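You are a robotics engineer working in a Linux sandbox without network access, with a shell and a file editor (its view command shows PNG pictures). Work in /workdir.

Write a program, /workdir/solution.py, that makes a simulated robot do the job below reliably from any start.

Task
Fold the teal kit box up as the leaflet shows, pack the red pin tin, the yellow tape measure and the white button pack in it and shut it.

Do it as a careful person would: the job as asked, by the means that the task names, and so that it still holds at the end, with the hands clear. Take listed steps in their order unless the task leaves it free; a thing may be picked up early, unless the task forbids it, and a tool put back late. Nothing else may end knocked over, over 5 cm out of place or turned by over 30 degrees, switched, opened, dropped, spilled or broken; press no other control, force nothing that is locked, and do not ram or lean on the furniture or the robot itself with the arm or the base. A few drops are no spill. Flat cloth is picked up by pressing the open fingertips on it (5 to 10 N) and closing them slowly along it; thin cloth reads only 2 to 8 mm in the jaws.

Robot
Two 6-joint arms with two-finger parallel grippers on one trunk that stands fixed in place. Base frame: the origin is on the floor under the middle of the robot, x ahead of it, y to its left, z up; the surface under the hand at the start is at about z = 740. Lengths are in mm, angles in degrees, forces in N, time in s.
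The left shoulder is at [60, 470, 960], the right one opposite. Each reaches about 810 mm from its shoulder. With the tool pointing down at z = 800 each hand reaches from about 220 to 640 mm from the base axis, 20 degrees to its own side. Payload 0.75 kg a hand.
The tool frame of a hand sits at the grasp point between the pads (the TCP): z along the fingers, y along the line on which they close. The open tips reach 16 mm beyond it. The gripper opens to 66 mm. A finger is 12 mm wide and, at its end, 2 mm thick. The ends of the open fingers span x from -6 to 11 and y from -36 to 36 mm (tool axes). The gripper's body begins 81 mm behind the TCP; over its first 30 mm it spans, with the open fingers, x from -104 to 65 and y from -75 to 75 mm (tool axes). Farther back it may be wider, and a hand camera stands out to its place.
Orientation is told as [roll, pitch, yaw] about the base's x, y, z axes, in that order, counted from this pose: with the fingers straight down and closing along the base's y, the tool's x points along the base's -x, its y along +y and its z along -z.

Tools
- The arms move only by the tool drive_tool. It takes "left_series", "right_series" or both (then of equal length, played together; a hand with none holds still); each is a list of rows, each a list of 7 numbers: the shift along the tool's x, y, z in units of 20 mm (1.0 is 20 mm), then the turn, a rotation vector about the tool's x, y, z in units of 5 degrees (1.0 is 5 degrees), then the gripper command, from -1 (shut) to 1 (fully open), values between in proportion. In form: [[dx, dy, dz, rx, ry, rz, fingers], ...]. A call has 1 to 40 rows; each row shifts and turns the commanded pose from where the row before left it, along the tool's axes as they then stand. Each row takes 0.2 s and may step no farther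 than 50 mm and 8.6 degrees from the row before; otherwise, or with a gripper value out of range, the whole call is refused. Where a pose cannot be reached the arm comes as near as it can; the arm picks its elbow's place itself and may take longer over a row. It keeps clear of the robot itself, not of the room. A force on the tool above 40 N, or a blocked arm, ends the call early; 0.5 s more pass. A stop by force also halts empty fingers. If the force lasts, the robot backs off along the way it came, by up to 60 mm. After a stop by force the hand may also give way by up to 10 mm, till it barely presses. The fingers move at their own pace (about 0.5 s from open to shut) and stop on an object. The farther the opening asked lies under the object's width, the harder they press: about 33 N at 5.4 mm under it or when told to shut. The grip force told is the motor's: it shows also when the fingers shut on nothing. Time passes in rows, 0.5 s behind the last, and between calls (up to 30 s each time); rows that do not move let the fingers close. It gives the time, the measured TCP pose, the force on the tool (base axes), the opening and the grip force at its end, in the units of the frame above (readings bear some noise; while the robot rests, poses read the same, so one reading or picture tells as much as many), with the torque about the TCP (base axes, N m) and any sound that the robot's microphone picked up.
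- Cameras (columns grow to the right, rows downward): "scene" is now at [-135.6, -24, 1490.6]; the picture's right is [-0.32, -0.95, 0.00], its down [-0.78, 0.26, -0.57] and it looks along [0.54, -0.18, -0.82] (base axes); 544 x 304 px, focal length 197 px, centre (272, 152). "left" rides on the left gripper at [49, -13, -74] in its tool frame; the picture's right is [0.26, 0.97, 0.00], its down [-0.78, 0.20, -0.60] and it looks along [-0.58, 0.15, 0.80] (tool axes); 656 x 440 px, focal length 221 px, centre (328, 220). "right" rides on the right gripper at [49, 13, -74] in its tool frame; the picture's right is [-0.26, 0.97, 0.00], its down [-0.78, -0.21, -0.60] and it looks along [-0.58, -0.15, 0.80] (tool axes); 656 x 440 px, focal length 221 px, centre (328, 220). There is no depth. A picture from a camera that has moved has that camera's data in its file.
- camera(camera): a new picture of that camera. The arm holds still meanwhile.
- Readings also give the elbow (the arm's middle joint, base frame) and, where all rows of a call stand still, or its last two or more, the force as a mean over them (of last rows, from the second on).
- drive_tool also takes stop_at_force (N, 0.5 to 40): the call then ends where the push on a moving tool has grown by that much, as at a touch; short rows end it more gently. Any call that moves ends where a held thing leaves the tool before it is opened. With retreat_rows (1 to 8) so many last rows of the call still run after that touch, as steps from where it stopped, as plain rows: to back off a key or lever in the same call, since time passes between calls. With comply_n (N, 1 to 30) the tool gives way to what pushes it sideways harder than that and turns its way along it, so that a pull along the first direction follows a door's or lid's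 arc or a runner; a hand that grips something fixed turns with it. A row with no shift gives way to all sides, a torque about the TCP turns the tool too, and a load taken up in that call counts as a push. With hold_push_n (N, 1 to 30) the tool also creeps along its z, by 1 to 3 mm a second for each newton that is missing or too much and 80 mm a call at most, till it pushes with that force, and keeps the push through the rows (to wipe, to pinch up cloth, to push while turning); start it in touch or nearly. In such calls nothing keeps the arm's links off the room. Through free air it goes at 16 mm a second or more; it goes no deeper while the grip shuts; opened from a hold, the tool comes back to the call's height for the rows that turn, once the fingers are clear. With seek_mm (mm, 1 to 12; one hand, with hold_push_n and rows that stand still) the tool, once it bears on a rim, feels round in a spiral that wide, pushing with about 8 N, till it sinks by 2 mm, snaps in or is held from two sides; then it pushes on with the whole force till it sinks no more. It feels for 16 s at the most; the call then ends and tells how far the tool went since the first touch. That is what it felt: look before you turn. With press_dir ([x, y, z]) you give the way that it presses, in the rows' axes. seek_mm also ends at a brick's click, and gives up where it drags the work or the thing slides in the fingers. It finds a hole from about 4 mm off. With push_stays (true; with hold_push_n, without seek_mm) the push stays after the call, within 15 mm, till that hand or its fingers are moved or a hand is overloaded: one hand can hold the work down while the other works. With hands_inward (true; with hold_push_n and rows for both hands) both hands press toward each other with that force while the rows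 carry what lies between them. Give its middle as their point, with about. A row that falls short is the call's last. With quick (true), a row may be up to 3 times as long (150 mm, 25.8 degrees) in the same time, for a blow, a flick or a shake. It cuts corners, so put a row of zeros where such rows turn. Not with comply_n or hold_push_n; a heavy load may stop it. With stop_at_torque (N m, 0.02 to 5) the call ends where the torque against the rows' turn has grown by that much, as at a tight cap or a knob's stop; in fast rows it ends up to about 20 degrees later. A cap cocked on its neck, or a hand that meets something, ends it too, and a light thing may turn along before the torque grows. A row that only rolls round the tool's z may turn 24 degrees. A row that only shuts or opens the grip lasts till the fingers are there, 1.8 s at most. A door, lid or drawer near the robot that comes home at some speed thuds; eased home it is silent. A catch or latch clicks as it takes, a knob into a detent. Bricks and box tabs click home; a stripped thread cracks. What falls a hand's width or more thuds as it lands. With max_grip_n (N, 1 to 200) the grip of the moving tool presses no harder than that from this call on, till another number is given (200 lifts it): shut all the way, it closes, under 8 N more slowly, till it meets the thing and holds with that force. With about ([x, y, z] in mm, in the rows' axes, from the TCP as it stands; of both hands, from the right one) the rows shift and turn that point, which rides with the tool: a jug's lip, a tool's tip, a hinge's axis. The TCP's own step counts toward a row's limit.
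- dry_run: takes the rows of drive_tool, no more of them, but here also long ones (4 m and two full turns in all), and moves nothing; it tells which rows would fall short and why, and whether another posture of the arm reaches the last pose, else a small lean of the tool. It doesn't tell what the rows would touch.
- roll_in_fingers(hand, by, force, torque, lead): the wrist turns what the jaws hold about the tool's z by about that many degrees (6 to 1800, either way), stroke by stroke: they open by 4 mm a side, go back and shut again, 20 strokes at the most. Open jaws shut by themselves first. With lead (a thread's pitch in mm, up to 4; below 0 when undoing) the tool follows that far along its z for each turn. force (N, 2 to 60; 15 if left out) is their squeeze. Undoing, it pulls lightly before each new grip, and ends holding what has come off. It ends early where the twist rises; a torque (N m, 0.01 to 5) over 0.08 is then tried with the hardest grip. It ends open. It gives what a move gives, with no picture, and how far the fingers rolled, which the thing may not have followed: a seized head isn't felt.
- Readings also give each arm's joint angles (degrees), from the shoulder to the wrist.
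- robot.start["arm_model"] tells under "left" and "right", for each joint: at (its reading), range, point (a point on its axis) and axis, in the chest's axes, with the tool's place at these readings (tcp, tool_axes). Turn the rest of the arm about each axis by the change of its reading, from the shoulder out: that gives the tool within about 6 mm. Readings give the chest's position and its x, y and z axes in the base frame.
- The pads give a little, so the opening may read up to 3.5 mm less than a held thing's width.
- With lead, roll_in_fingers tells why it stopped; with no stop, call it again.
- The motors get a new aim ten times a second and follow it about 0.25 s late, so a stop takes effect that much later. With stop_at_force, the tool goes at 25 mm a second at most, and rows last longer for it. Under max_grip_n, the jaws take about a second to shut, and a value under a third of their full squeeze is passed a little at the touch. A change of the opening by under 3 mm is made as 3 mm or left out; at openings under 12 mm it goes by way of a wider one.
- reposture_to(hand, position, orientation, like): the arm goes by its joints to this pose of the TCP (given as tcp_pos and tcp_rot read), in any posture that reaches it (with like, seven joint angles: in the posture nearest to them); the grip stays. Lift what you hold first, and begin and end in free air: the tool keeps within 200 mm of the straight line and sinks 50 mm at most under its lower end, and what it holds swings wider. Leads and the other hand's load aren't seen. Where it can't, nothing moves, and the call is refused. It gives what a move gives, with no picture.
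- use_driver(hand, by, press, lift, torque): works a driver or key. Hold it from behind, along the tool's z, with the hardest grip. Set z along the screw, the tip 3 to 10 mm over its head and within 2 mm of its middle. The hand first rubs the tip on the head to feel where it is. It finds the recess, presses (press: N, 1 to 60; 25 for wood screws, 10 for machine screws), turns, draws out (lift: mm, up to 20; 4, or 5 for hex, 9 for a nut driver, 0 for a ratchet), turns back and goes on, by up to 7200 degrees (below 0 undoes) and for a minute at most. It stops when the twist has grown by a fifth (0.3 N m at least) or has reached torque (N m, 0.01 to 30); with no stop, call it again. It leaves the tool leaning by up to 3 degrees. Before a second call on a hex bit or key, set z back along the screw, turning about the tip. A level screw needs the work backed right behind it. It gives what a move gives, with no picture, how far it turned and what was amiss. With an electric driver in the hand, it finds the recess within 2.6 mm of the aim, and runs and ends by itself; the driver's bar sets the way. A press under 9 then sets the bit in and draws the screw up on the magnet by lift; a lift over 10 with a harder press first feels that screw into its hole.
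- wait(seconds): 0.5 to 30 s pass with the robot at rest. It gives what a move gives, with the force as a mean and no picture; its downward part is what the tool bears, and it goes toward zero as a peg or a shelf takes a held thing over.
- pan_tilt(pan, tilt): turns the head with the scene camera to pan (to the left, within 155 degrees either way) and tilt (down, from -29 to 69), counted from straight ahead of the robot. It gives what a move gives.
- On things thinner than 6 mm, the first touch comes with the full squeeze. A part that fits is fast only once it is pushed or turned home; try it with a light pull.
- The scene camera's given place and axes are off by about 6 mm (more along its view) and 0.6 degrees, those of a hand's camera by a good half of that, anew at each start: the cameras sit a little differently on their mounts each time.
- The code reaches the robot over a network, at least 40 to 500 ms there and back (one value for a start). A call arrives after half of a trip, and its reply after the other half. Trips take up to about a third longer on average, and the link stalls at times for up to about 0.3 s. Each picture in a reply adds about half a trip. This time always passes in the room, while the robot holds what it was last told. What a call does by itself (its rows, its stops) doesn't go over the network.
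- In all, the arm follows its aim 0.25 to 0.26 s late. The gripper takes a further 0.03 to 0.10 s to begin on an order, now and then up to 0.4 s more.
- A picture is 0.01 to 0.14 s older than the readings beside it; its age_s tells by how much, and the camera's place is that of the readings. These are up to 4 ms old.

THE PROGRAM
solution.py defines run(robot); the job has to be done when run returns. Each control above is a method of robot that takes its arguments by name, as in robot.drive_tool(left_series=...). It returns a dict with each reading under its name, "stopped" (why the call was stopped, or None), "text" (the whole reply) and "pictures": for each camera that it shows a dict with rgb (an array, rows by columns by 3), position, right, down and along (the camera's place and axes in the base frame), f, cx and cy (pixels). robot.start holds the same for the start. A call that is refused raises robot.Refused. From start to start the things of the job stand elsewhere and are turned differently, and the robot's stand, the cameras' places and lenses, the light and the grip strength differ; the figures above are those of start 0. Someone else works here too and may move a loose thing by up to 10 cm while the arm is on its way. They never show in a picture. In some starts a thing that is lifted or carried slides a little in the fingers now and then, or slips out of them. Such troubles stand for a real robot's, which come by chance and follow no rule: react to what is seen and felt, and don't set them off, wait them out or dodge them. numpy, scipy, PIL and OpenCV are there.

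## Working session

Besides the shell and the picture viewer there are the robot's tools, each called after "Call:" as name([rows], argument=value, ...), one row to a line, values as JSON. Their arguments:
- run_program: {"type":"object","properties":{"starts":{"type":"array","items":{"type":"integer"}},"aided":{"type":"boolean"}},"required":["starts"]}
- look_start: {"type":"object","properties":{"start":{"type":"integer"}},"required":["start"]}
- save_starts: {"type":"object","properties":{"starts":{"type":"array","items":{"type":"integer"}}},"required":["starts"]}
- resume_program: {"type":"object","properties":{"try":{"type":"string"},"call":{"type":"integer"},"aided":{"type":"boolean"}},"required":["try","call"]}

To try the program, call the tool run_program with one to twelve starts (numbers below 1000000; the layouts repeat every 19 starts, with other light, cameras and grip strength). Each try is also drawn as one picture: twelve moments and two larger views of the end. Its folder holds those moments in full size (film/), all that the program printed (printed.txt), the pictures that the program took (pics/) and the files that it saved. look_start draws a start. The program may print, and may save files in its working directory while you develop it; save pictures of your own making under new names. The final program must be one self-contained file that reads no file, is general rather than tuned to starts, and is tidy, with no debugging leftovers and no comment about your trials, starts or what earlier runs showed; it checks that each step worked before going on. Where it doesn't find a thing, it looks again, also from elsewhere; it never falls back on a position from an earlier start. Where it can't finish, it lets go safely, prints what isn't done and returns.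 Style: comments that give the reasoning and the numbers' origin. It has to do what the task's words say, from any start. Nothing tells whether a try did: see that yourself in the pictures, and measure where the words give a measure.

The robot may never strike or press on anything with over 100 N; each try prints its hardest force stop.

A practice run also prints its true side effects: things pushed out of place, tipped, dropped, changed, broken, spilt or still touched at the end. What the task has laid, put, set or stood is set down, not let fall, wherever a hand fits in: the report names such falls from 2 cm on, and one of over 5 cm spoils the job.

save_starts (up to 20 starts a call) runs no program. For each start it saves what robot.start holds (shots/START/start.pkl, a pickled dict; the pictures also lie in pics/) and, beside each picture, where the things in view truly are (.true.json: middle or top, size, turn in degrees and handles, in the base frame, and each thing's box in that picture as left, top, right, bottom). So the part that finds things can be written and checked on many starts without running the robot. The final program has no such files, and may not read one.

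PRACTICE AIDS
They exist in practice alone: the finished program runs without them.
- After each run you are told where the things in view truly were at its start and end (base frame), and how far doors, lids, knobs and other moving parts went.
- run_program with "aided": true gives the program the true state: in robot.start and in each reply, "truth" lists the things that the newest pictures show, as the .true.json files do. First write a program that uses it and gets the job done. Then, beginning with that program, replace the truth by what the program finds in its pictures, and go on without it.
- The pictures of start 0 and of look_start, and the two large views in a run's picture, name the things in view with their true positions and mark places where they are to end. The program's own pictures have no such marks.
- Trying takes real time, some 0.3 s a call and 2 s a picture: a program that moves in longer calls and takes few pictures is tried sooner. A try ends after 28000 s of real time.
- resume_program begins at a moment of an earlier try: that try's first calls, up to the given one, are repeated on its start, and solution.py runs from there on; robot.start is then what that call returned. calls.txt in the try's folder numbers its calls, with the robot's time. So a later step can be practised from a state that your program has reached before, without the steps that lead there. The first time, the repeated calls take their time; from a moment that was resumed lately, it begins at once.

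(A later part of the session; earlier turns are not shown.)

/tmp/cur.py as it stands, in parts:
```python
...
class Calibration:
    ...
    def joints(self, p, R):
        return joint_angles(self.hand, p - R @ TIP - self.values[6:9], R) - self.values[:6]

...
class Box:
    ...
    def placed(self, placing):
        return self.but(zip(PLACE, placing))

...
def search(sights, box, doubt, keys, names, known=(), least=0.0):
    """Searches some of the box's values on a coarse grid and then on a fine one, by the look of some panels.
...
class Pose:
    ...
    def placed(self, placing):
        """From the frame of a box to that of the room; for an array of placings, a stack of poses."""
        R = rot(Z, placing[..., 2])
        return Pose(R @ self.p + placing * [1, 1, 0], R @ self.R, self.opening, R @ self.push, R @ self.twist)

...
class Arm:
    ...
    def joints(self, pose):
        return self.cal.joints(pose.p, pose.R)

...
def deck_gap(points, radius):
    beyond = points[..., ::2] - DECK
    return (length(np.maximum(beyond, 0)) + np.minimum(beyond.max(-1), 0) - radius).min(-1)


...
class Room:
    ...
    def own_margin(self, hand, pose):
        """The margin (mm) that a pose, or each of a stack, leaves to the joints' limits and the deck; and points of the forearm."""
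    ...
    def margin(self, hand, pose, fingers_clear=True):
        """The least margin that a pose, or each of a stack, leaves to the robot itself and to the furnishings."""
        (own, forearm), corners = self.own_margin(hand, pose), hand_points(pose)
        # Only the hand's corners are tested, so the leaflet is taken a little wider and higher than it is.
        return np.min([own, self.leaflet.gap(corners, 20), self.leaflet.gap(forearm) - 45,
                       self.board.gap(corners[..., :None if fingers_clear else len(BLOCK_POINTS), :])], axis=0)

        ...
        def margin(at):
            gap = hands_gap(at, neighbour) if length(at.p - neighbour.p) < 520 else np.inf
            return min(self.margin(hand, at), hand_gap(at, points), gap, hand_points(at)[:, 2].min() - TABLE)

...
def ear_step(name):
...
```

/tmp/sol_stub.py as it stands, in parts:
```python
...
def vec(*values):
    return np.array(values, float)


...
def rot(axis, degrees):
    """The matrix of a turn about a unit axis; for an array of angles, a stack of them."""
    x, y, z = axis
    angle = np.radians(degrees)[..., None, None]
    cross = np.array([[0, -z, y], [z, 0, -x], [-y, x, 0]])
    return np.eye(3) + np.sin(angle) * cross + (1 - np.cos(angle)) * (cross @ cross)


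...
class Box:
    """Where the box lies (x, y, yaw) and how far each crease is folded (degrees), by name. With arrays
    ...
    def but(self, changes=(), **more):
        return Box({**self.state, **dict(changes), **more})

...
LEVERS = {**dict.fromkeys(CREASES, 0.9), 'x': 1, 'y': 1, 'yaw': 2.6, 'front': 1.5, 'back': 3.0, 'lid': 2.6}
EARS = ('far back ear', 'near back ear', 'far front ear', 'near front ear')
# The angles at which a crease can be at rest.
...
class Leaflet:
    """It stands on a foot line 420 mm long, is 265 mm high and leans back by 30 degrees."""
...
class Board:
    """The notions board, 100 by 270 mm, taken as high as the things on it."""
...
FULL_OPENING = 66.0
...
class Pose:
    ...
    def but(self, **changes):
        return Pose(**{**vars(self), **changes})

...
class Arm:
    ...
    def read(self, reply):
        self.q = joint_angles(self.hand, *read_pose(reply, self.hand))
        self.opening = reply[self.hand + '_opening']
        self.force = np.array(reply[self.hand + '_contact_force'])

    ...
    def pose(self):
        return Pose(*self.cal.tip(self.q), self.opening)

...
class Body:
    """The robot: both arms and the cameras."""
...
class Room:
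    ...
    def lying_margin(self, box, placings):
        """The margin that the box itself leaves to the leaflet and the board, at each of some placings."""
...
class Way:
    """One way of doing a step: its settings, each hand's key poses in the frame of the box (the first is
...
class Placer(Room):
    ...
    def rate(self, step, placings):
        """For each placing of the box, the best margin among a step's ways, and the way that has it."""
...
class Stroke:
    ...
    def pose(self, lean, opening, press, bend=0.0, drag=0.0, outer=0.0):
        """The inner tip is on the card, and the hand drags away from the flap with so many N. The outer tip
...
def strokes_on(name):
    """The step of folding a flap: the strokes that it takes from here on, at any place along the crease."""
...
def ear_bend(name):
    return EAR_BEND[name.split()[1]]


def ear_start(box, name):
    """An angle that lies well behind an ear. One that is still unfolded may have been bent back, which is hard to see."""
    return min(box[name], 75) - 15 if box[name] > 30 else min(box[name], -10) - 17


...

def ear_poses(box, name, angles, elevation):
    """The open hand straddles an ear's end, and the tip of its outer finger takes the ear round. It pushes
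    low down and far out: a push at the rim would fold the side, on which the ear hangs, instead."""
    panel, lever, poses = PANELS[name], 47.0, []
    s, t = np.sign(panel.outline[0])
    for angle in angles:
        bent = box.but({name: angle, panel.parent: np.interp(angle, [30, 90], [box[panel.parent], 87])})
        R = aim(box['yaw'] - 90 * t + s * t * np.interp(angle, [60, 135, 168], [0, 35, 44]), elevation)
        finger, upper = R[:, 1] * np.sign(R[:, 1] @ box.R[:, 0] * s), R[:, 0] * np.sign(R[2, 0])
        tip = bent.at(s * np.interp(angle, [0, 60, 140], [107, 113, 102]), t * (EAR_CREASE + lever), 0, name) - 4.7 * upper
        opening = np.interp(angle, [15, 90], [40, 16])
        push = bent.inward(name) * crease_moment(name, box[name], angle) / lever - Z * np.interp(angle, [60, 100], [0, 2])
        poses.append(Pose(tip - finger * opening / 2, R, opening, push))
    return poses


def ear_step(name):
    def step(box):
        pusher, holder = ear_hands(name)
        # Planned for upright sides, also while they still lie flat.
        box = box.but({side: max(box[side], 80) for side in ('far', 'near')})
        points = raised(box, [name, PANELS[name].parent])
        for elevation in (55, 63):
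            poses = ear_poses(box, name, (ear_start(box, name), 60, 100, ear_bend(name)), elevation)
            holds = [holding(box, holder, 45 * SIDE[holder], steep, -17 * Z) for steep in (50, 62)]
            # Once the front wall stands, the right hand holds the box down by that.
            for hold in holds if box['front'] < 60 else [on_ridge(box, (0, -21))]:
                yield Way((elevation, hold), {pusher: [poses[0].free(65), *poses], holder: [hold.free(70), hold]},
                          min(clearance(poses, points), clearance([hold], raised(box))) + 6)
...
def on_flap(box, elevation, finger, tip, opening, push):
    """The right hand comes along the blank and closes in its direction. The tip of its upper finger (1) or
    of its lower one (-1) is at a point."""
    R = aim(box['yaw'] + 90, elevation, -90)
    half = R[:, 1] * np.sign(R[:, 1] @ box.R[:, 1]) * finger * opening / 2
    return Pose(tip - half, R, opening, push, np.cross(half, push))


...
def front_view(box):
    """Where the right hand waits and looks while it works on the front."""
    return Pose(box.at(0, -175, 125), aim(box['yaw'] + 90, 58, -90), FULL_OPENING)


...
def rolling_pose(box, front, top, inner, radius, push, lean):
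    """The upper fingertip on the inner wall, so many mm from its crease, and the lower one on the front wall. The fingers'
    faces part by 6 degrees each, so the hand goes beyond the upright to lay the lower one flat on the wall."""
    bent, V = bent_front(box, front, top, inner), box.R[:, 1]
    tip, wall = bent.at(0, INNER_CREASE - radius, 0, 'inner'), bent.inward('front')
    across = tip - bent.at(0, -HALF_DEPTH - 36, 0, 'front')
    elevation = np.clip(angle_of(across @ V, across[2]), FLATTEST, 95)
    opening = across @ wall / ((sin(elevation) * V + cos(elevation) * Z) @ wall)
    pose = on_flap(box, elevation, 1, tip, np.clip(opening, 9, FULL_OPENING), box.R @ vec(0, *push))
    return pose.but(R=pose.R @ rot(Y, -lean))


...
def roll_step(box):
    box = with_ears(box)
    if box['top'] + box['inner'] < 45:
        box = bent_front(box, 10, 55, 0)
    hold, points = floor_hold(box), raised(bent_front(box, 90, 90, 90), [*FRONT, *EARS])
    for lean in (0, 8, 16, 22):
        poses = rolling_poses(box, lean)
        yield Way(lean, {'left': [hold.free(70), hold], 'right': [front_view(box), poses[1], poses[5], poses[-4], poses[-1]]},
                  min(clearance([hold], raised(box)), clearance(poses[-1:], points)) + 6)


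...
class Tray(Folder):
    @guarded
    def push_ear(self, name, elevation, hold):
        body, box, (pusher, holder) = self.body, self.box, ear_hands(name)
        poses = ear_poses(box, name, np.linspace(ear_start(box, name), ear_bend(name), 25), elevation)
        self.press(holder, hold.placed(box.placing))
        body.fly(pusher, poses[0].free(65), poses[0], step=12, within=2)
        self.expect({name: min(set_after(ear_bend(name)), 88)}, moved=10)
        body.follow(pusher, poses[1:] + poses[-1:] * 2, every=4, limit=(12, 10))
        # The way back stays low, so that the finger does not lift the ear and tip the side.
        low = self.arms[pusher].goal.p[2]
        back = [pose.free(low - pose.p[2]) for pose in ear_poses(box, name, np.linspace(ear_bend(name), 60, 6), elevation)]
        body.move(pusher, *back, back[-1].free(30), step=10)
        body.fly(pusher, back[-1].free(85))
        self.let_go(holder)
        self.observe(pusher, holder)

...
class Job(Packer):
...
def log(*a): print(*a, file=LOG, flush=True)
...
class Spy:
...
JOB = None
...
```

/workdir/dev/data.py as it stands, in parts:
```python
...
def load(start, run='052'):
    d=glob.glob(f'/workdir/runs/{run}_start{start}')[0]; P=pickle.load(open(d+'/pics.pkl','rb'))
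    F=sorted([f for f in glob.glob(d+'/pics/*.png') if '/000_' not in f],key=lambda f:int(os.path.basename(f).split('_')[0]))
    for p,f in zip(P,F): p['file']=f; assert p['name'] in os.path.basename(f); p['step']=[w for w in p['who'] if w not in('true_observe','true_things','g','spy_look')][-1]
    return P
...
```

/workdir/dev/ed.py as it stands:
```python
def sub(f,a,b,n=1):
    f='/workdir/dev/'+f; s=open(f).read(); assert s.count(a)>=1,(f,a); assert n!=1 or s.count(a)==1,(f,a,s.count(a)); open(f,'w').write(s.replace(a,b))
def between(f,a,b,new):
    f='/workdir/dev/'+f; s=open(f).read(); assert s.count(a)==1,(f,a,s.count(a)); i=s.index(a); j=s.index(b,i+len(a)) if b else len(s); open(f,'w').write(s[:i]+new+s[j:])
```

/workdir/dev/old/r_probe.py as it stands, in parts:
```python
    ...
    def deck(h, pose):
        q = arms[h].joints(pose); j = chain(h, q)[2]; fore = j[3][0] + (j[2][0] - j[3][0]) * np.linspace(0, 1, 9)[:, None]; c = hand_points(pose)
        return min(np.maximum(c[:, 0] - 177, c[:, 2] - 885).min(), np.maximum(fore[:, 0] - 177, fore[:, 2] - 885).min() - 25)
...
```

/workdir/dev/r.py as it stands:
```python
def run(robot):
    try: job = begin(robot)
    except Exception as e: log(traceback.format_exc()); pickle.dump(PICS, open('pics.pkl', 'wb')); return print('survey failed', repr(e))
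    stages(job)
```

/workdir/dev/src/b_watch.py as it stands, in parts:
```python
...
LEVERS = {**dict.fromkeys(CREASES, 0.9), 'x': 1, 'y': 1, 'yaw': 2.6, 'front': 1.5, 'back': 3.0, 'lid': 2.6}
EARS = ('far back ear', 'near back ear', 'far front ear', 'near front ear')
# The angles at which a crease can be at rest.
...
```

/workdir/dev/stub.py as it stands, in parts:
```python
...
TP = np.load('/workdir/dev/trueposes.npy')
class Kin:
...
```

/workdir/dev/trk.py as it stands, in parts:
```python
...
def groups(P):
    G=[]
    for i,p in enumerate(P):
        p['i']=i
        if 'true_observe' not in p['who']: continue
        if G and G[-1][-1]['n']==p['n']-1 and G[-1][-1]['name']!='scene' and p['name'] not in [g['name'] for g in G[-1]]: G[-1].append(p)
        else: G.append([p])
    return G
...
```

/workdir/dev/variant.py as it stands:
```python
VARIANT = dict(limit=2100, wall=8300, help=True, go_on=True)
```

```bash
cd /workdir/runs; cat > /tmp/d4.py <<'E'
import re,glob,sys
for f in sorted(glob.glob(f'/workdir/runs/{sys.argv[1]}*/log.txt')):
    cur=None; out=[]
    for l in open(f):
        m=re.match(r'>(stroke) (far|near) (left|right) (\S+)',l)
        g=lambda k:(lambda v:round(float(v.group(1))) if v else 0)(re.search(r' '+k+r'=(-?[\d.]+)',l.split('ERR')[0]))
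        if m: cur=m.groups()
        elif l.startswith('   ->') and cur:
            k=cur[1][0].upper(); out.append(f'{k}({cur[3]}) {g(k)} {g(k+"f")} {g(k+"b")}'); cur=None
        elif l.startswith('CHECKPOINT fold_ears'): out.append(f'ears: F{g("F")} N{g("N")} {g("Ff")} {g("Nf")} {g("Fb")} {g("Nb")}')
    print(f.split('/')[-2][-2:], ' | '.join(out))
E
python3 /tmp/d4.py 059; cat ../dev/stub.py; sed -n 75,141p ../dev/src/b_x_things.py
```

```text
38 F(-55) 80 -12 -12 | F(0) 84 -13 -13 | N(0) 81 -19 -19 | N(0) 91 -38 -38 | ears: F78 N83 89 92 92 94
41 F(55) 74 -1 -1 | F(55) 82 -3 -3
43 F(-55) 80 0 0 | F(0) 82 -1 -1 | N(0) 85 -34 -34 | N(0) 91 -39 -39 | ears: F76 N84 88 92 93 94
45 F(55) 78 0 0 | F(0) 82 0 0 | N(0) 82 -26 -26 | N(0) 90 -36 -36
46 F(-55) 75 -4 -4 | F(0) 82 -5 -5 | N(0) 83 -22 -22 | N(0) 89 -25 -25 | ears: F76 N83 88 94 94 95
49 F(0) 80 -4 0 | F(0) 85 -9 -9 | N(55) 84 -36 -36 | N(55) 91 -39 -39 | ears: F78 N84 87 92 94 94
51 F(0) 80 -10 -10 | F(0) 85 -11 -11 | N(0) 82 -12 -12 | N(0) 87 -16 -16 | ears: F79 N80 89 90 93 92
53 F(55) 79 -4 -4 | F(55) 84 -7 -7 | N(0) 82 -28 -28 | N(0) 88 -30 -30
56 F(0) 84 -34 -34 | F(0) 89 -35 -35
58 F(55) 75 -2 -2 | F(55) 82 -3 -3
66 F(0) 82 -19 -19 | F(0) 86 -20 -20 | N(0) 86 -36 -36 | N(0) 92 -40 -40 | ears: F80 N81 88 93 93 94
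67 F(55) 80 -10 0 | F(0) 84 -12 -12 | N(0) 80 -14 -14 | N(0) 86 -16 -16
# kinematic dry run of the whole job: python3 stub.py STARTS...
import os, sys, pickle, json, glob, time
os.makedirs('/tmp/off', exist_ok=True); os.chdir('/tmp/off')
exec(open('/tmp/sol_stub.py').read())
TP = np.load('/workdir/dev/trueposes.npy')
class Kin:
    Refused = Exception
    def __init__(s, n):
        s.start = pickle.load(open(f'/workdir/shots/{n}/start.pkl', 'rb')); s.pose = {h: read_pose(s.start, h) for h in HANDS}; s.open = {h: 66 for h in HANDS}; s.t = 0; s.pics = 0
        s.start['truth'] = [t for f in glob.glob(f'/workdir/shots/{n}/pics/*.true.json') for t in json.load(open(f))['things']]
    def reply(s):
        r = dict(stopped=None, text='t: 0', t=s.t)
        for h, (p, R) in s.pose.items():
            r.update({h + '_tcp_pos': p, h + '_tcp_rot': Rotation.from_matrix(R @ FINGERS_DOWN).as_euler('xyz', degrees=True), h + '_opening': s.open[h], h + '_contact_force': np.zeros(3), h + '_gripper_force': 5})
        return r
    def drive_tool(s, **kw):
        for h in HANDS:
            for row in kw.get(h + '_series', []):
                p, R = s.pose[h]; s.pose[h] = (p + R @ np.array(row[:3]) * 20, R @ turn_by(np.array(row[3:6]) * 5)); s.open[h] = (row[6] + 1) * 33
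                assert length(np.array(row[:3])) <= 2.5 and length(np.array(row[3:6])) <= 1.72
        s.t += 0.2 * len(kw.get('left_series', kw.get('right_series'))) + 0.7
        return s.reply()
    def camera(s, camera): s.pics += 1; return {**s.reply(), 'pictures': s.start['pictures']}
def give(self, q, pose): return _give(self, q, pose) * (np.ndim(q) > 1)
_give = Arm.give; Arm.give = give
def observe(self, *hands):
    self.box = Box({k: np.float64(v) for k, v in self.box.state.items()}); self.body.looked = True; self.body.robot.robot.pics += len(hands) + 1; self.doubt = dict(self.DRIFT)
    if self.box['top'] == 90: self.body.heard += 'click'
    for w in ('far wing', 'near wing', 'tuck', 'far', 'near'):
        if self.box[w] == 85: self.box = self.box.but({w: 91 if 'wing' in w else 85})
Room.observe = observe
def spot(self, name, sights, *a):
    t = self.body.robot.things[name]; return self.things.get(name, Thing(name, (*t['centre'][:2], 749), t['yaw']))
Packer.spot = spot; Packer.holds = lambda s, n: True; Packer.slid = lambda *a: 0 * Z; Board.find = classmethod(lambda c, s: None)
Room.sight = lambda s, n: None
_pinch = Tray.pinch_front; Tray.pinch_front = lambda s, a: _pinch(s, a) or True
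_slide = Placer.slide
def slide(self, placing): self.slides.append((0, np.round(placing).astype(int).tolist())); _slide(self, placing)
Placer.slide = slide
for n in map(int, sys.argv[1:]):
    LOG = open(f'log{n}.txt', 'w'); t0 = time.time()
    robot = Kin(n); JOB = job = Job(Body(Spy(robot))); job.slides = []
    for a in job.arms.values(): a.lag[:] = 0; a.learn = lambda b: None
    job.box = Box(dict(zip(('x', 'y', 'yaw'), TP[n][:3]))); job.frame = (job.box.placing,) * 2
    T = job.body.robot.things
    T.setdefault('box leaflet', dict(centre=(632, 147, 0) if n == 16 else (max(TP[n][0] + 247, 570), 140, 0), yaw=-90))
    if 'notions board' not in T: T['notions board'] = dict(centre=(vec(*T['red pin tin']['centre']) + T['white button pack']['centre']) / 2, yaw=T['red pin tin']['yaw'] - 3)
    t = T['box leaflet']; job.leaflet = Leaflet(vec(*t['centre']) - rot(Z, t['yaw'] + 90) @ X * 96, t['yaw'] + 90)
    t = T.get('notions board'); job.board = Board(t['centre'], t['yaw'])
    for k in SIZES:
        if k not in T: T[k] = dict(centre=2 * vec(*t['centre']) - next(T[o]['centre'] for o in SIZES if o in T and o[0] != 'y') if k[0] != 'y' else t['centre'], yaw=t['yaw'], tilt=0, foot_top_z=[749, 769])
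    for h in HANDS[::-1]: job.body.fly(h, job.PARK[h])
    save = lambda *a: None
    try: stages(job)
    except Exception as e: print('ERR', repr(e))
    _mod(); job.body.robot = None; pickle.dump((job.box.state, job.leaflet, job.board), open(f'end{n}.pkl', 'wb'))
    print(n, 'foot', round(job.leaflet.foot[0]), 't', round(robot.t), 'pics', robot.pics, 'cpu', round(time.time() - t0), np.round(TP[n][:3]), [s[1] for s in job.slides])
    DRAWINGS = ([(-165, 15), (-87, 15), (-87, 84), (-165, 84)], [(14, 17), (80, 47), (81, 67), (39, 91), (-28, 68), (-27, 43)])
    SHEET = np.array([Y, vec(sin(30), 0, cos(30)), 0 * Z])

    def __init__(self, foot, yaw):
        self.foot, self.R = vec(foot[0], foot[1], TABLE), rot(Z, yaw)

    @classmethod
    def find(cls, sights, box):
        """It faces the robot from beyond the blank."""
        points, outward = (np.vstack(part) @ cls.SHEET for part in zip(*(along_outline(drawing, 28, 0) for drawing in cls.DRAWINGS)))
        placing, share = locate(sights, [likeness(view, 'leaflet') for view, _ in sights], (points, outward, np.zeros(len(points), bool)),
                                on_table, (box['x'] + 230, box['y'] + 50, 0), (140, 200, 24), (14, 14, 8))
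        return cls(placing, placing[2]) if share > 0.4 else None

    def gap(self, points, beside=0.0):
        local = (points - self.foot) @ self.R
        local[..., 0] = local[..., 0] * cos(30) - local[..., 2] * sin(30)
        return block_gap(local, vec(0, -210 - beside, -50), vec(400, 210 + beside, 265 + beside)) - 4

    def blank_out(self, view, camera):
        """Its drawings are teal as well; patches of teal that lie wholly on it are not to be taken for the box."""
        corners = self.foot + np.array([(y, up, 0) for y in (-210, 210) for up in (0, 306)]) @ self.SHEET @ self.R.T
        sheet = cv2.fillConvexPoly(np.zeros_like(view.kind), shape_in(view, camera, corners), 1)
        count, patches = cv2.connectedComponents(np.uint8(view.kind == TEAL), connectivity=4)
        on, off = (np.bincount(patches[sheet == side], minlength=count) for side in (1, 0))
        view.kind[(patches > 0) & (on > 20 * off)[patches]] = DARK


class Board:
    """The notions board, 100 by 270 mm, taken as high as the things on it."""

    def __init__(self, centre, yaw):
        self.centre, self.R = vec(centre[0], centre[1], TABLE), rot(Z, yaw)

    @classmethod
    def find(cls, sights):
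        points, outward = along_outline(rectangle(100, 270), 30, 6)
        placing, share = locate(sights, [likeness(view, 'board') for view, _ in sights], (points, outward, np.zeros(len(points), bool)),
                                on_table, (450, -240, 0), (210, 240, 90), (15, 15, 10))
        return cls(placing, placing[2]) if share > 0.35 else None

    def gap(self, points):
        return block_gap((points - self.centre) @ self.R, vec(-50, -135, -50), vec(50, 135, 31))


class Thing:
    """A thing to be packed: the middle of its underside, and the direction of its length."""

    def __init__(self, name, foot, yaw):
        self.name, self.foot, self.yaw = name, np.array(foot, float), yaw
        self.length, self.width, self.height = SIZES[name]

    @classmethod
    def find(cls, name, sights, level, middle, spans, on_card=False):
        """Looks for it within spans of a placing. Gives it, and how well it shows."""
        long, wide, high = SIZES[name]
        # The edges are rounded off by about 2 mm.
        (top, outward), (foot, _) = (along_outline(plan_of(name), 12, height) for height in (high - 2, 2))
        shape = (np.vstack([top, foot]), np.vstack([outward, outward]), np.arange(2 * len(top)) >= len(top))
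        placing, share = locate(sights, [likeness(view, name, on_card) for view, _ in sights], shape, level, middle,
                                (*spans[:2], spans[2] * (long > wide)), (9, 9, 22.5))
        return cls(name, (*placing[:2], level(placing[None])[0]), placing[2]), share

    def grip(self, heading, tilt, opening, lean=0.0):
        """The hand across its width, tilted along its length and leaning sideways, the tips 4 mm over its foot."""
        R = rot(rot(Z, heading) @ X, lean) @ aim(heading, 90 - tilt)
        return Pose(self.foot + (10 + abs(lean) / 4) * Z + 6 * R[:, 2], R, opening)
```

View /workdir/runs/059_start56/film.png

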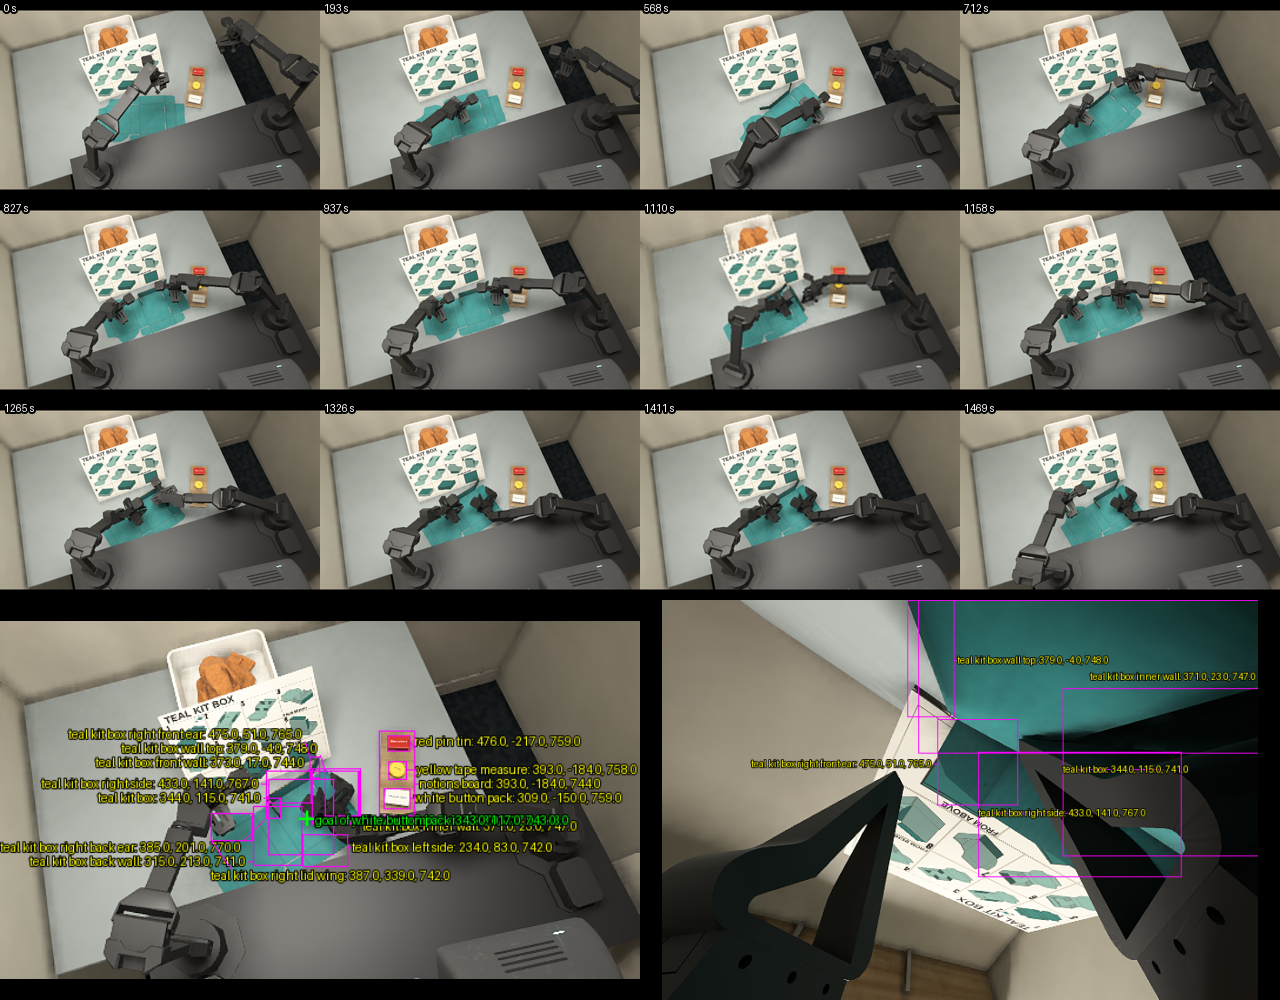

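```bash
cd /workdir/dev; cat > room.py <<'E'
import sys; ARGS=sys.argv[1:]; sys.argv=['x']
exec(open('/workdir/dev/stub.py').read())
def setup(n):
    global JOB
    robot = Kin(n); JOB = job = Job(Body(Spy(robot)))
    for a in job.arms.values(): a.lag[:] = 0
    job.box = Box(dict(zip(('x', 'y', 'yaw'), TP[n][:3]))); T = job.body.robot.things
    T.setdefault('box leaflet', dict(centre=(632, 147, 0) if n == 16 else (max(TP[n][0] + 247, 570), 140, 0), yaw=-90))
    if 'notions board' not in T: T['notions board'] = dict(centre=(vec(*T['red pin tin']['centre']) + T['white button pack']['centre']) / 2, yaw=T['red pin tin']['yaw'] - 3)
    t = T['box leaflet']; job.leaflet = Leaflet(vec(*t['centre']) - rot(Z, t['yaw'] + 90) @ X * 96, t['yaw'] + 90); job.ly=t['yaw']+90
    t = T.get('notions board'); job.board = Board(t['centre'], t['yaw']); job.by=t['yaw']
    return job
def best(job, step, P):
    ly = job.lying_margin(job.box, P); P, ly = P[ly > -4], ly[ly > -4]
    m = np.minimum(job.rate(step, P)[0], ly); return P, m
E
cat > /tmp/r1.py <<'E'
exec(open('/workdir/dev/room.py').read())
P=np.stack(np.meshgrid(np.arange(264, 430, 6.0), np.arange(-40, 461, 20.0), np.arange(-35, 46, 5.0)), -1).reshape(-1, 3)
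for n in (0,1,3,4,6,7,9,10,14,15,17,18):
    job=setup(n); b=job.box; out=''
    for ear in (-35,-10):
        job.box=b.but({'far':84,'far front ear':ear,'far back ear':ear})
        Q,m=best(job,strokes_on('near'),P)
        for sel in ((Q[:,2]>=0)&(Q[:,2]<=25),Q[:,2]>25,(Q[:,2]<0)&(Q[:,1]<=380),(Q[:,2]<0)):
            i=np.argmax(np.where(sel,m-1e-3*Q[:,1]-1e-2*abs(Q[:,2]),-99)); out+=f' {m[i]:3.0f}@{Q[i].astype(int)}'.replace('  ',' ').replace('[ ','[')
        out+=' |'
    print(n,job.leaflet.foot[:2].round(),round(job.ly),job.board.centre[:2].round(),round(job.by),out)
E
./build.sh spy.py truth.py variant.py r.py; cp ../solution.py /tmp/sol_stub.py; sed -i 's/, go_on=True//' /tmp/sol_stub.py; time python3 /tmp/r1.py
```

```text
0 [487. 129.] -1 [ 388. -224.] -179   0@[384 460  5] 10@[336 460 35] 10@[378 320 -20] 10@[378 320 -20] |  0@[384 340  0] 10@[336 460 35] 10@[384 320 -15] 10@[384 320 -15] |
1 [467. 162.] -1 [ 465. -196.] -65  -14@[324  0 25] 10@[324 460 45] 10@[366 380 -25] 10@[366 380 -25] | -14@[366 240  0] 10@[324 460 45] 10@[366 380 -25] 10@[384 420 -15] |
3 [494. 140.] 0 [ 481. -206.] -80  -2@[378 460 10] 10@[318 460 40] 10@[384 340 -15] 10@[384 340 -15] |  3@[384 220  0] 10@[318 460 40] 10@[390 380 -10] 10@[390 380 -10] |
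4 [469. 107.] 3 [ 458. -252.] 85   2@[348 460 25] 10@[348 460 30] 10@[366 380 -25] 10@[366 380 -25] |  2@[348 460 25] 10@[348 460 30] 10@[378 380 -20] 10@[378 380 -20] |
6 [484. 117.] -4 [ 397. -252.] 72   5@[396 460  0] 10@[366 460 30] 10@[384 340 -15] 10@[384 340 -15] |  2@[384 340  0] 10@[366 460 30] 10@[390 300 -10] 10@[390 300 -10] |
7 [471. 154.] 3 [ 406. -228.] -125  -25@[294 40  0] 10@[306 460 45] 10@[360 380 -30] 10@[366 420 -25] | -10@[348 80 15] 10@[306 460 45] 10@[360 380 -30] 10@[378 420 -20] |
9 [474. 140.] 0 [ 368. -312.] -90   6@[366 -40 15] 10@[318 460 40] 10@[366 360 -25] 10@[378 400 -20] |  6@[366 -40 15] 10@[318 460 40] 10@[366 360 -25] 10@[384 400 -15] |
10 [481. 159.] 1 [ 402. -186.] 120  -20@[318 60 25] 10@[306 460 45] 10@[366 380 -25] 10@[378 420 -20] | -2@[336 60 25] 10@[306 460 45] 10@[366 380 -25] 10@[384 420 -15] |
14 [474. 140.] 0 [ 442. -311.] 107   6@[366 -40 15] 10@[318 460 40] 10@[366 360 -25] 10@[378 400 -20] |  6@[366 -40 15] 10@[318 460 40] 10@[366 360 -25] 10@[384 400 -15] |
15 [474. 140.] 0 [ 460. -227.] -179  -17@[360 460 10] 10@[318 460 40] 10@[366 360 -25] 10@[378 400 -20] | -8@[372 260  0] 10@[318 460 40] 10@[366 360 -25] 10@[384 400 -15] |
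17 [487. 110.] 2 [ 410. -275.] -97   0@[348 460 25] 10@[348 460 30] 10@[378 320 -20] 10@[378 320 -20] |  0@[348 460 25] 10@[348 460 30] 10@[384 360 -15] 10@[384 360 -15] |
18 [485. 198.] 4 [ 393. -169.] 63  -8@[330 120 25]  7@[294 140 45]  4@[378 380 -15] 10@[378 460 -20] |  1@[360 140 15]  7@[294 140 45]  4@[378 380 -15] 10@[384 460 -15] |
real	0m36.994s
user	0m32.756s
sys	0m4.270s
```

```bash
cd /workdir/dev; grep -n "^EARS" src/*; cat > /tmp/r2.py <<'E'
exec(open('/workdir/dev/room.py').read())
P=np.stack(np.meshgrid(np.arange(264, 430, 6.0), np.arange(-40, 461, 20.0), np.arange(-35, 46, 5.0)), -1).reshape(-1, 3)
for n in map(int,ARGS):
    job=setup(n); out=''
    job.box=job.box.but({'far':84,'near':88,'far front ear':-30,'far back ear':-30,'near front ear':-38,'near back ear':-38})
    def show(tag,step):
        global out
        Q,m=best(job,step,P); i=np.argmax(m-1e-2*abs(Q[:,2])); out+=f' {tag} {m[i]:.0f}@{Q[i].astype(int)}#{np.sum(m>0)}'.replace('  ',' ').replace('  ',' ').replace('[ ','[')
    for e in EARS:
        show(ABBR[e],ear_step(e)); job.box=job.box.but({e:90})
    show('cr',crease_step); job.box=job.box.but(front=10,top=55); show('ro',roll_step)
    job.box=job.box.but(front=90,top=90,inner=90)
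    for w in ('far wing','near wing','tuck'): show(ABBR[w],strokes_on(w)); job.box=job.box.but({w:90})
    show('ba',back_step)
    print(n,round(job.leaflet.foot[0]),out,flush=True)
E
(python3 /tmp/r2.py 0 1 3 4 6 7 > /tmp/a.txt & python3 /tmp/r2.py 9 10 14 15 17 18 > /tmp/b.txt; wait); cat /tmp/a.txt /tmp/b.txt
python3 - <<'E'
import pickle,glob,numpy as np
for f in sorted(glob.glob('/workdir/runs/059*/pics.pkl')):
    P=pickle.load(open(f,'rb')); L=np.array([p['things']['box leaflet']['centre'] for p in P if 'box leaflet' in p['things']]); print(f[-11:-9], np.ptp(L,axis=0), end=' ')
E
```

```text
src/b_watch.py:12:EARS = ('far back ear', 'near back ear', 'far front ear', 'near front ear')
0 487  Fb 12@[288 200 -5]#121 Nb 2@[330 220 -15]#2 Ff 12@[282 120 0]#321 Nf 12@[318 100 20]#51 cr 10@[294 120 0]#536 ro 12@[282 80 0]#262 Fw 12@[324 20 0]#638 Nw 5@[378 -40 0]#1940 tu 12@[372 -40 0]#5408 ba 11@[372 -40 0]#634
1 467  Fb 12@[288 20 -5]#142 Nb -14@[348 40 5]#0 Ff 12@[288 20 0]#375 Nf 10@[330 40 15]#52 cr 10@[288 20 0]#530 ro 12@[282 -20 0]#495 Fw 12@[336 80 5]#374 Nw 5@[366 320 -5]#1130 tu 12@[264 -40 0]#4267 ba 11@[348 -40 0]#518
3 494  Fb 12@[324 40 0]#259 Nb -0@[360 60 0]#0 Ff 12@[282 40 0]#634 Nf 12@[348 40 10]#163 cr 10@[288 40 0]#837 ro 12@[282 0 0]#723 Fw 12@[324 -40 0]#856 Nw 5@[378 -40 0]#2015 tu 12@[264 -40 0]#5782 ba 11@[348 -40 0]#826
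4 469  Fb 12@[312 20 0]#167 Nb 2@[330 220 -15]#1 Ff 12@[288 20 0]#404 Nf 12@[348 20 10]#103 cr 10@[288 100 0]#579 ro 12@[282 -20 0]#503 Fw 12@[354 180 5]#355 Nw 5@[378 420 0]#1361 tu 12@[264 -40 0]#4667 ba 11@[348 -40 0]#509
6 484  Fb 12@[324 40 0]#267 Nb 7@[336 220 -15]#16 Ff 12@[282 40 0]#545 Nf 10@[312 100 20]#76 cr 10@[294 140 0]#744 ro 12@[282 60 0]#571 Fw 12@[324 -40 0]#747 Nw 5@[390 300 0]#2227 tu 12@[264 -40 0]#5864 ba 11@[348 -40 0]#820
7 471  Fb 12@[288 220 -5]#67 Nb -15@[348 60 5]#0 Ff 12@[288 60 0]#270 Nf 12@[348 80 10]#61 cr 10@[306 200 0]#389 ro 12@[282 100 0]#289 Fw 12@[354 -20 10]#349 Nw 5@[378 460 0]#1009 tu 12@[276 -40 0]#4186 ba 11@[348 -40 0]#488
9 474  Fb 12@[282 -40 0]#387 Nb -3@[378 -40 10]#0 Ff 12@[312 -20 0]#591 Nf 12@[348 -40 10]#202 cr 10@[288 60 0]#747 ro 12@[282 -40 0]#637 Fw 12@[318 40 0]#486 Nw 5@[378 460 0]#1425 tu 12@[264 -40 0]#4783 ba 11@[348 -40 0]#610
10 481  Fb 12@[288 200 -5]#115 Nb -11@[348 80 0]#0 Ff 12@[282 60 0]#396 Nf 12@[348 100 10]#73 cr 10@[294 140 0]#538 ro 12@[282 60 0]#455 Fw 12@[324 -20 0]#561 Nw 5@[378 0 0]#1375 tu 12@[264 -40 0]#4767 ba 11@[348 0 0]#610
14 474  Fb 12@[282 -40 0]#387 Nb -3@[378 -40 10]#0 Ff 12@[312 -20 0]#591 Nf 12@[348 -40 10]#202 cr 10@[288 20 0]#819 ro 12@[282 -40 0]#637 Fw 12@[318 40 0]#486 Nw 5@[378 460 0]#1425 tu 12@[264 -40 0]#4783 ba 11@[348 -40 0]#610
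15 474  Fb 12@[288 200 -5]#154 Nb -5@[306 240 -20]#0 Ff 12@[282 60 0]#361 Nf 10@[312 100 20]#47 cr 10@[294 -40 0]#613 ro 12@[282 -40 0]#454 Fw 12@[318 40 0]#453 Nw 5@[378 460 0]#1411 tu 12@[264 -40 0]#4684 ba 11@[354 20 0]#563
17 487  Fb 12@[300 0 0]#323 Nb 6@[336 220 -15]#11 Ff 12@[300 0 0]#652 Nf 12@[348 0 10]#179 cr 10@[288 100 0]#838 ro 12@[282 20 0]#750 Fw 12@[324 -40 0]#701 Nw 5@[378 -40 0]#1879 tu 12@[264 -40 0]#5563 ba 11@[348 -40 0]#734
18 485  Fb 12@[288 200 -5]#70 Nb -15@[342 100 0]#0 Ff 12@[282 140 0]#214 Nf 1@[348 120 5]#3 cr 10@[300 240 0]#337 ro 12@[348 120 15]#172 Fw 12@[324 -20 0]#489 Nw 5@[378 40 0]#964 tu 12@[312 -20 0]#4110 ba 11@[348 -20 0]#521
38 [5. 2. 0.] 41 [0. 0. 0.] 43 [0. 0. 0.] 45 [14.  4.  0.] 46 [0. 0. 0.] 49 [0. 0. 0.] 51 [0. 0. 0.] 53 [5. 1. 0.] 56 [1. 0. 0.] 58 [2. 0. 0.] 66 [19.  8.  0.] 67 [29.  6.  0.] 
```

```bash
cd /workdir/dev; cp -r src old/src_ctx16; cat > /tmp/e1.py <<'E'
exec(open('/workdir/dev/ed.py').read())
sub('src/g_tray.py','''def ear_poses(box, name, angles, elevation):
    """The open hand straddles an ear's end, and the tip of its outer finger takes the ear round. It pushes
    low down and far out: a push at the rim would fold the side, on which the ear hangs, instead."""''','''def ear_poses(box, name, angles, elevations):
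    """The open hand straddles an ear's end, and the tip of its outer finger takes the ear round. It pushes
    low down and far out: a push at the rim would fold the side, on which the ear hangs, instead.
    The hand may start steeper than it goes on, which keeps its rail over the deck."""''')
sub('src/g_tray.py',"[0, 35, 44]), elevation)","[0, 35, 44]), np.interp(angle, [-15, 25], elevations))")
sub('src/g_tray.py',"opening = np.interp(angle, [15, 90], [40, 16])","opening = np.interp(angle, [-10, 20, 90], [58, 39, 16])")
sub('src/g_tray.py','''        for elevation in (55, 63):
            poses = ear_poses(box, name, (ear_start(box, name), 60, 100, ear_bend(name)), elevation)''','''        start = ear_start(box, name)
        for elevations in ((55, 55), (63, 63), (80, 55), (80, 63)):
            poses = ear_poses(box, name, (start, *np.maximum(start, (5, 25, 60)), 100, ear_bend(name)), elevations)''')
sub('src/g_tray.py',"yield Way((elevation, hold), {pusher","yield Way((elevations, hold), {pusher")
sub('src/g_tray.py',"def push_ear(self, name, elevation, hold):","def push_ear(self, name, elevations, hold):")
sub('src/g_tray.py',"ear_bend(name), 25), elevation)","ear_bend(name), 25), elevations)")
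sub('src/g_tray.py',"60, 6), elevation)]","60, 6), elevations)]")
sub('src/g_tray.py','''    pose = on_flap(box, elevation, 1, tip, np.clip(opening, 9, FULL_OPENING), box.R @ vec(0, *push))
    return pose.but(R=pose.R @ rot(Y, -lean))''','''    pose = on_flap(box, elevation, 1, tip, np.clip(opening, 9, FULL_OPENING), box.R @ vec(0, *push))
    # A lean to the side saves reach when the hand is steep; when it is flat, it would straighten the wrist.
    return pose.but(R=pose.R @ rot(Y, -lean * np.interp(elevation, [50, 90], [0, 1])))''')
sub('src/g_tray.py',"'right': [front_view(box), poses[1], poses[5], poses[-4], poses[-1]]}","'right': [front_view(box), poses[1], *poses[5:-3], poses[-1]]}")
E
python3 /tmp/e1.py; ./build.sh spy.py truth.py variant.py r.py; cp ../solution.py /tmp/sol_stub.py; sed -i 's/, go_on=True//' /tmp/sol_stub.py
cat > /tmp/r2.py <<'E'
exec(open('/workdir/dev/room.py').read())
P=np.stack(np.meshgrid(np.arange(264, 430, 6.0), np.arange(-40, 341, 20.0), np.arange(-35, 36, 5.0)), -1).reshape(-1, 3)
for n in map(int,ARGS):
    job=setup(n); out=''
    def show(tag,step):
        global out
        Q,m=best(job,step,P); i=np.argmax(m-1e-2*abs(Q[:,2])); out+=f' {tag} {m[i]:.0f}@{Q[i].astype(int)}#{np.sum(m>0)}'.replace('  ',' ').replace('  ',' ').replace('[ ','[')
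    job.box=job.box.but({'far':84,'near':88,'far front ear':-30,'far back ear':90,'near front ear':-38,'near back ear':-38})
    show('Nb',ear_step(EARS[1])); job.box=job.box.but({'far front ear':90}); show('Nb2',ear_step(EARS[1]));  job.box=job.box.but({'near back ear':90}); show('Nf',ear_step(EARS[3]))
    job.box=job.box.but({'near front ear':90},front=10,top=55); show('ro',roll_step)
    print(n,round(job.leaflet.foot[0]),out,flush=True)
E
(python3 /tmp/r2.py 0 1 3 4 6 7 > /tmp/a.txt & python3 /tmp/r2.py 9 10 14 15 17 18 > /tmp/b.txt; wait); cat /tmp/a.txt /tmp/b.txt
```

```text
0 487  Nb 5@[354 200 -5]#26 Nb2 8@[366 160 5]#48 Nf 12@[348 120 5]#80 ro 12@[282 80 0]#249
1 467  Nb -4@[348 40 5]#0 Nb2 -0@[354 140 5]#0 Nf 12@[336 40 10]#99 ro 12@[282 -20 0]#488
3 494  Nb 6@[354 40 0]#59 Nb2 10@[366 40 5]#99 Nf 12@[360 40 5]#235 ro 12@[282 0 0]#698
4 469  Nb 4@[324 220 -15]#6 Nb2 4@[324 220 -15]#9 Nf 12@[342 20 10]#159 ro 12@[282 -20 0]#496
6 484  Nb 10@[312 220 -20]#76 Nb2 10@[366 180 0]#120 Nf 12@[348 60 5]#148 ro 12@[282 60 0]#547
7 471  Nb -4@[348 80 5]#0 Nb2 -0@[360 80 10]#0 Nf 12@[342 80 10]#96 ro 12@[282 100 0]#282
9 474  Nb 5@[366 -40 10]#9 Nb2 5@[366 -40 10]#19 Nf 12@[342 -40 10]#268 ro 12@[282 -40 0]#630
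10 481  Nb 1@[342 100 0]#2 Nb2 2@[354 100 5]#12 Nf 12@[342 100 10]#108 ro 12@[282 60 0]#448
14 474  Nb 5@[366 -40 10]#9 Nb2 5@[366 -40 10]#19 Nf 12@[342 -40 10]#268 ro 12@[282 -40 0]#630
15 474  Nb -0@[342 100 0]#0 Nb2 2@[354 100 5]#6 Nf 12@[324 80 15]#73 ro 12@[282 -40 0]#447
17 487  Nb 9@[330 220 -15]#51 Nb2 9@[330 220 -15]#89 Nf 12@[348 0 10]#253 ro 12@[282 20 0]#738
18 485  Nb 1@[354 120 5]#2 Nb2 5@[366 140 10]#7 Nf 8@[342 120 5]#21 ro 12@[348 120 15]#167
```

```bash
cd /workdir/dev; cat > /tmp/r3.py <<'E'
exec(open('/workdir/dev/room.py').read())
job=setup(1)
job.box=job.box.but({'far':84,'near':88,'far front ear':90,'far back ear':90,'near front ear':-38,'near back ear':-38})
for pl in (vec(330,140,0),):
  print(pl, job.lying_margin(job.box,pl[None]))
  for way in ear_step(EARS[1])(job.box.placed(0*Z)):
    print(way.settings[0], round(way.gap))
    for h,poses in way.poses.items():
        print('  ',h,[(round(float(job.own_margin(h,p.placed(pl))[0])),round(float(job.margin(h,p.placed(pl))))) for p in poses])
way=list(ear_step(EARS[1])(job.box.placed(0*Z)))[4]
for p in way.poses['left']:
    p=p.placed(pl); b=p.p+HAND_BALLS[:,:3]@p.R.T; print(p.p, [round(float(deck_gap(b[i:i+1],HAND_BALLS[i,3]))) for i in range(10)], job.arms['left'].joints(p))
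E
python3 /tmp/r3.py
```

```text
[330. 140.   0.] [6.5]
(55, 55) 17
   left [(-4, -4), (-29, -29), (3, 3), (15, 15), (34, 34), (59, 59), (47, 47)]
   right [(57, 57), (41, 41)]
(55, 55) -4
   left [(-4, -4), (-29, -29), (3, 3), (15, 15), (34, 34), (59, 59), (47, 47)]
   right [(53, 53), (32, 32)]
(63, 63) 13
   left [(-1, -1), (-22, -22), (7, 7), (19, 19), (38, 38), (57, 57), (37, 37)]
   right [(57, 57), (41, 41)]
(63, 63) -18
   left [(-1, -1), (-22, -22), (7, 7), (19, 19), (38, 38), (57, 57), (37, 37)]
   right [(53, 53), (32, 32)]
(80, 55) 17
   left [(5, 5), (-16, -16), (10, 10), (15, 15), (34, 34), (59, 59), (47, 47)]
   right [(57, 57), (41, 41)]
(80, 55) -4
   left [(5, 5), (-16, -16), (10, 10), (15, 15), (34, 34), (59, 59), (47, 47)]
   right [(53, 53), (32, 32)]
(80, 63) 13
   left [(5, 5), (-16, -16), (12, 12), (19, 19), (38, 38), (57, 57), (37, 37)]
   right [(57, 57), (41, 41)]
(80, 63) -18
   left [(5, 5), (-16, -16), (12, 12), (19, 19), (38, 38), (57, 57), (37, 37)]
   right [(53, 53), (32, 32)]
[230.1 243.7 822.3] [77, 13, 99, 40, 116, 70, 73, 95, 86, 125] [ 48.6  -0.3 138.7  11.7  34.6 -50.6]
[230.1 243.7 757.3] [77, 13, 87, -6, 85, 5, 22, 56, 39, 65] [ 48.6  12.7 140.9  19.7  19.9 -59.5]
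[267.3 264.6 758.2] [114, 50, 124, 31, 120, 21, 59, 91, 73, 80] [  31.4   13.8  144.    63.2   21.5 -118. ]
[277.5 260.4 759.9] [125, 61, 134, 41, 129, 27, 69, 102, 84, 78] [  22.3   18.   145.4   87.3   32.1 -150.2]
[292.8 241.9 764.5] [140, 76, 149, 56, 145, 43, 85, 117, 99, 94] [  24.8   18.6  141.    83.5   31.6 -143. ]
[295.3 207.7 759.7] [141, 81, 163, 75, 162, 64, 87, 151, 134, 123] [  28.4   24.5  129.2   64.    39.  -136.1]
[259.9 164.8 752.3] [100, 54, 134, 67, 135, 60, 52, 150, 137, 122] [  37.6   30.4  118.5   50.    48.  -136.4]
```

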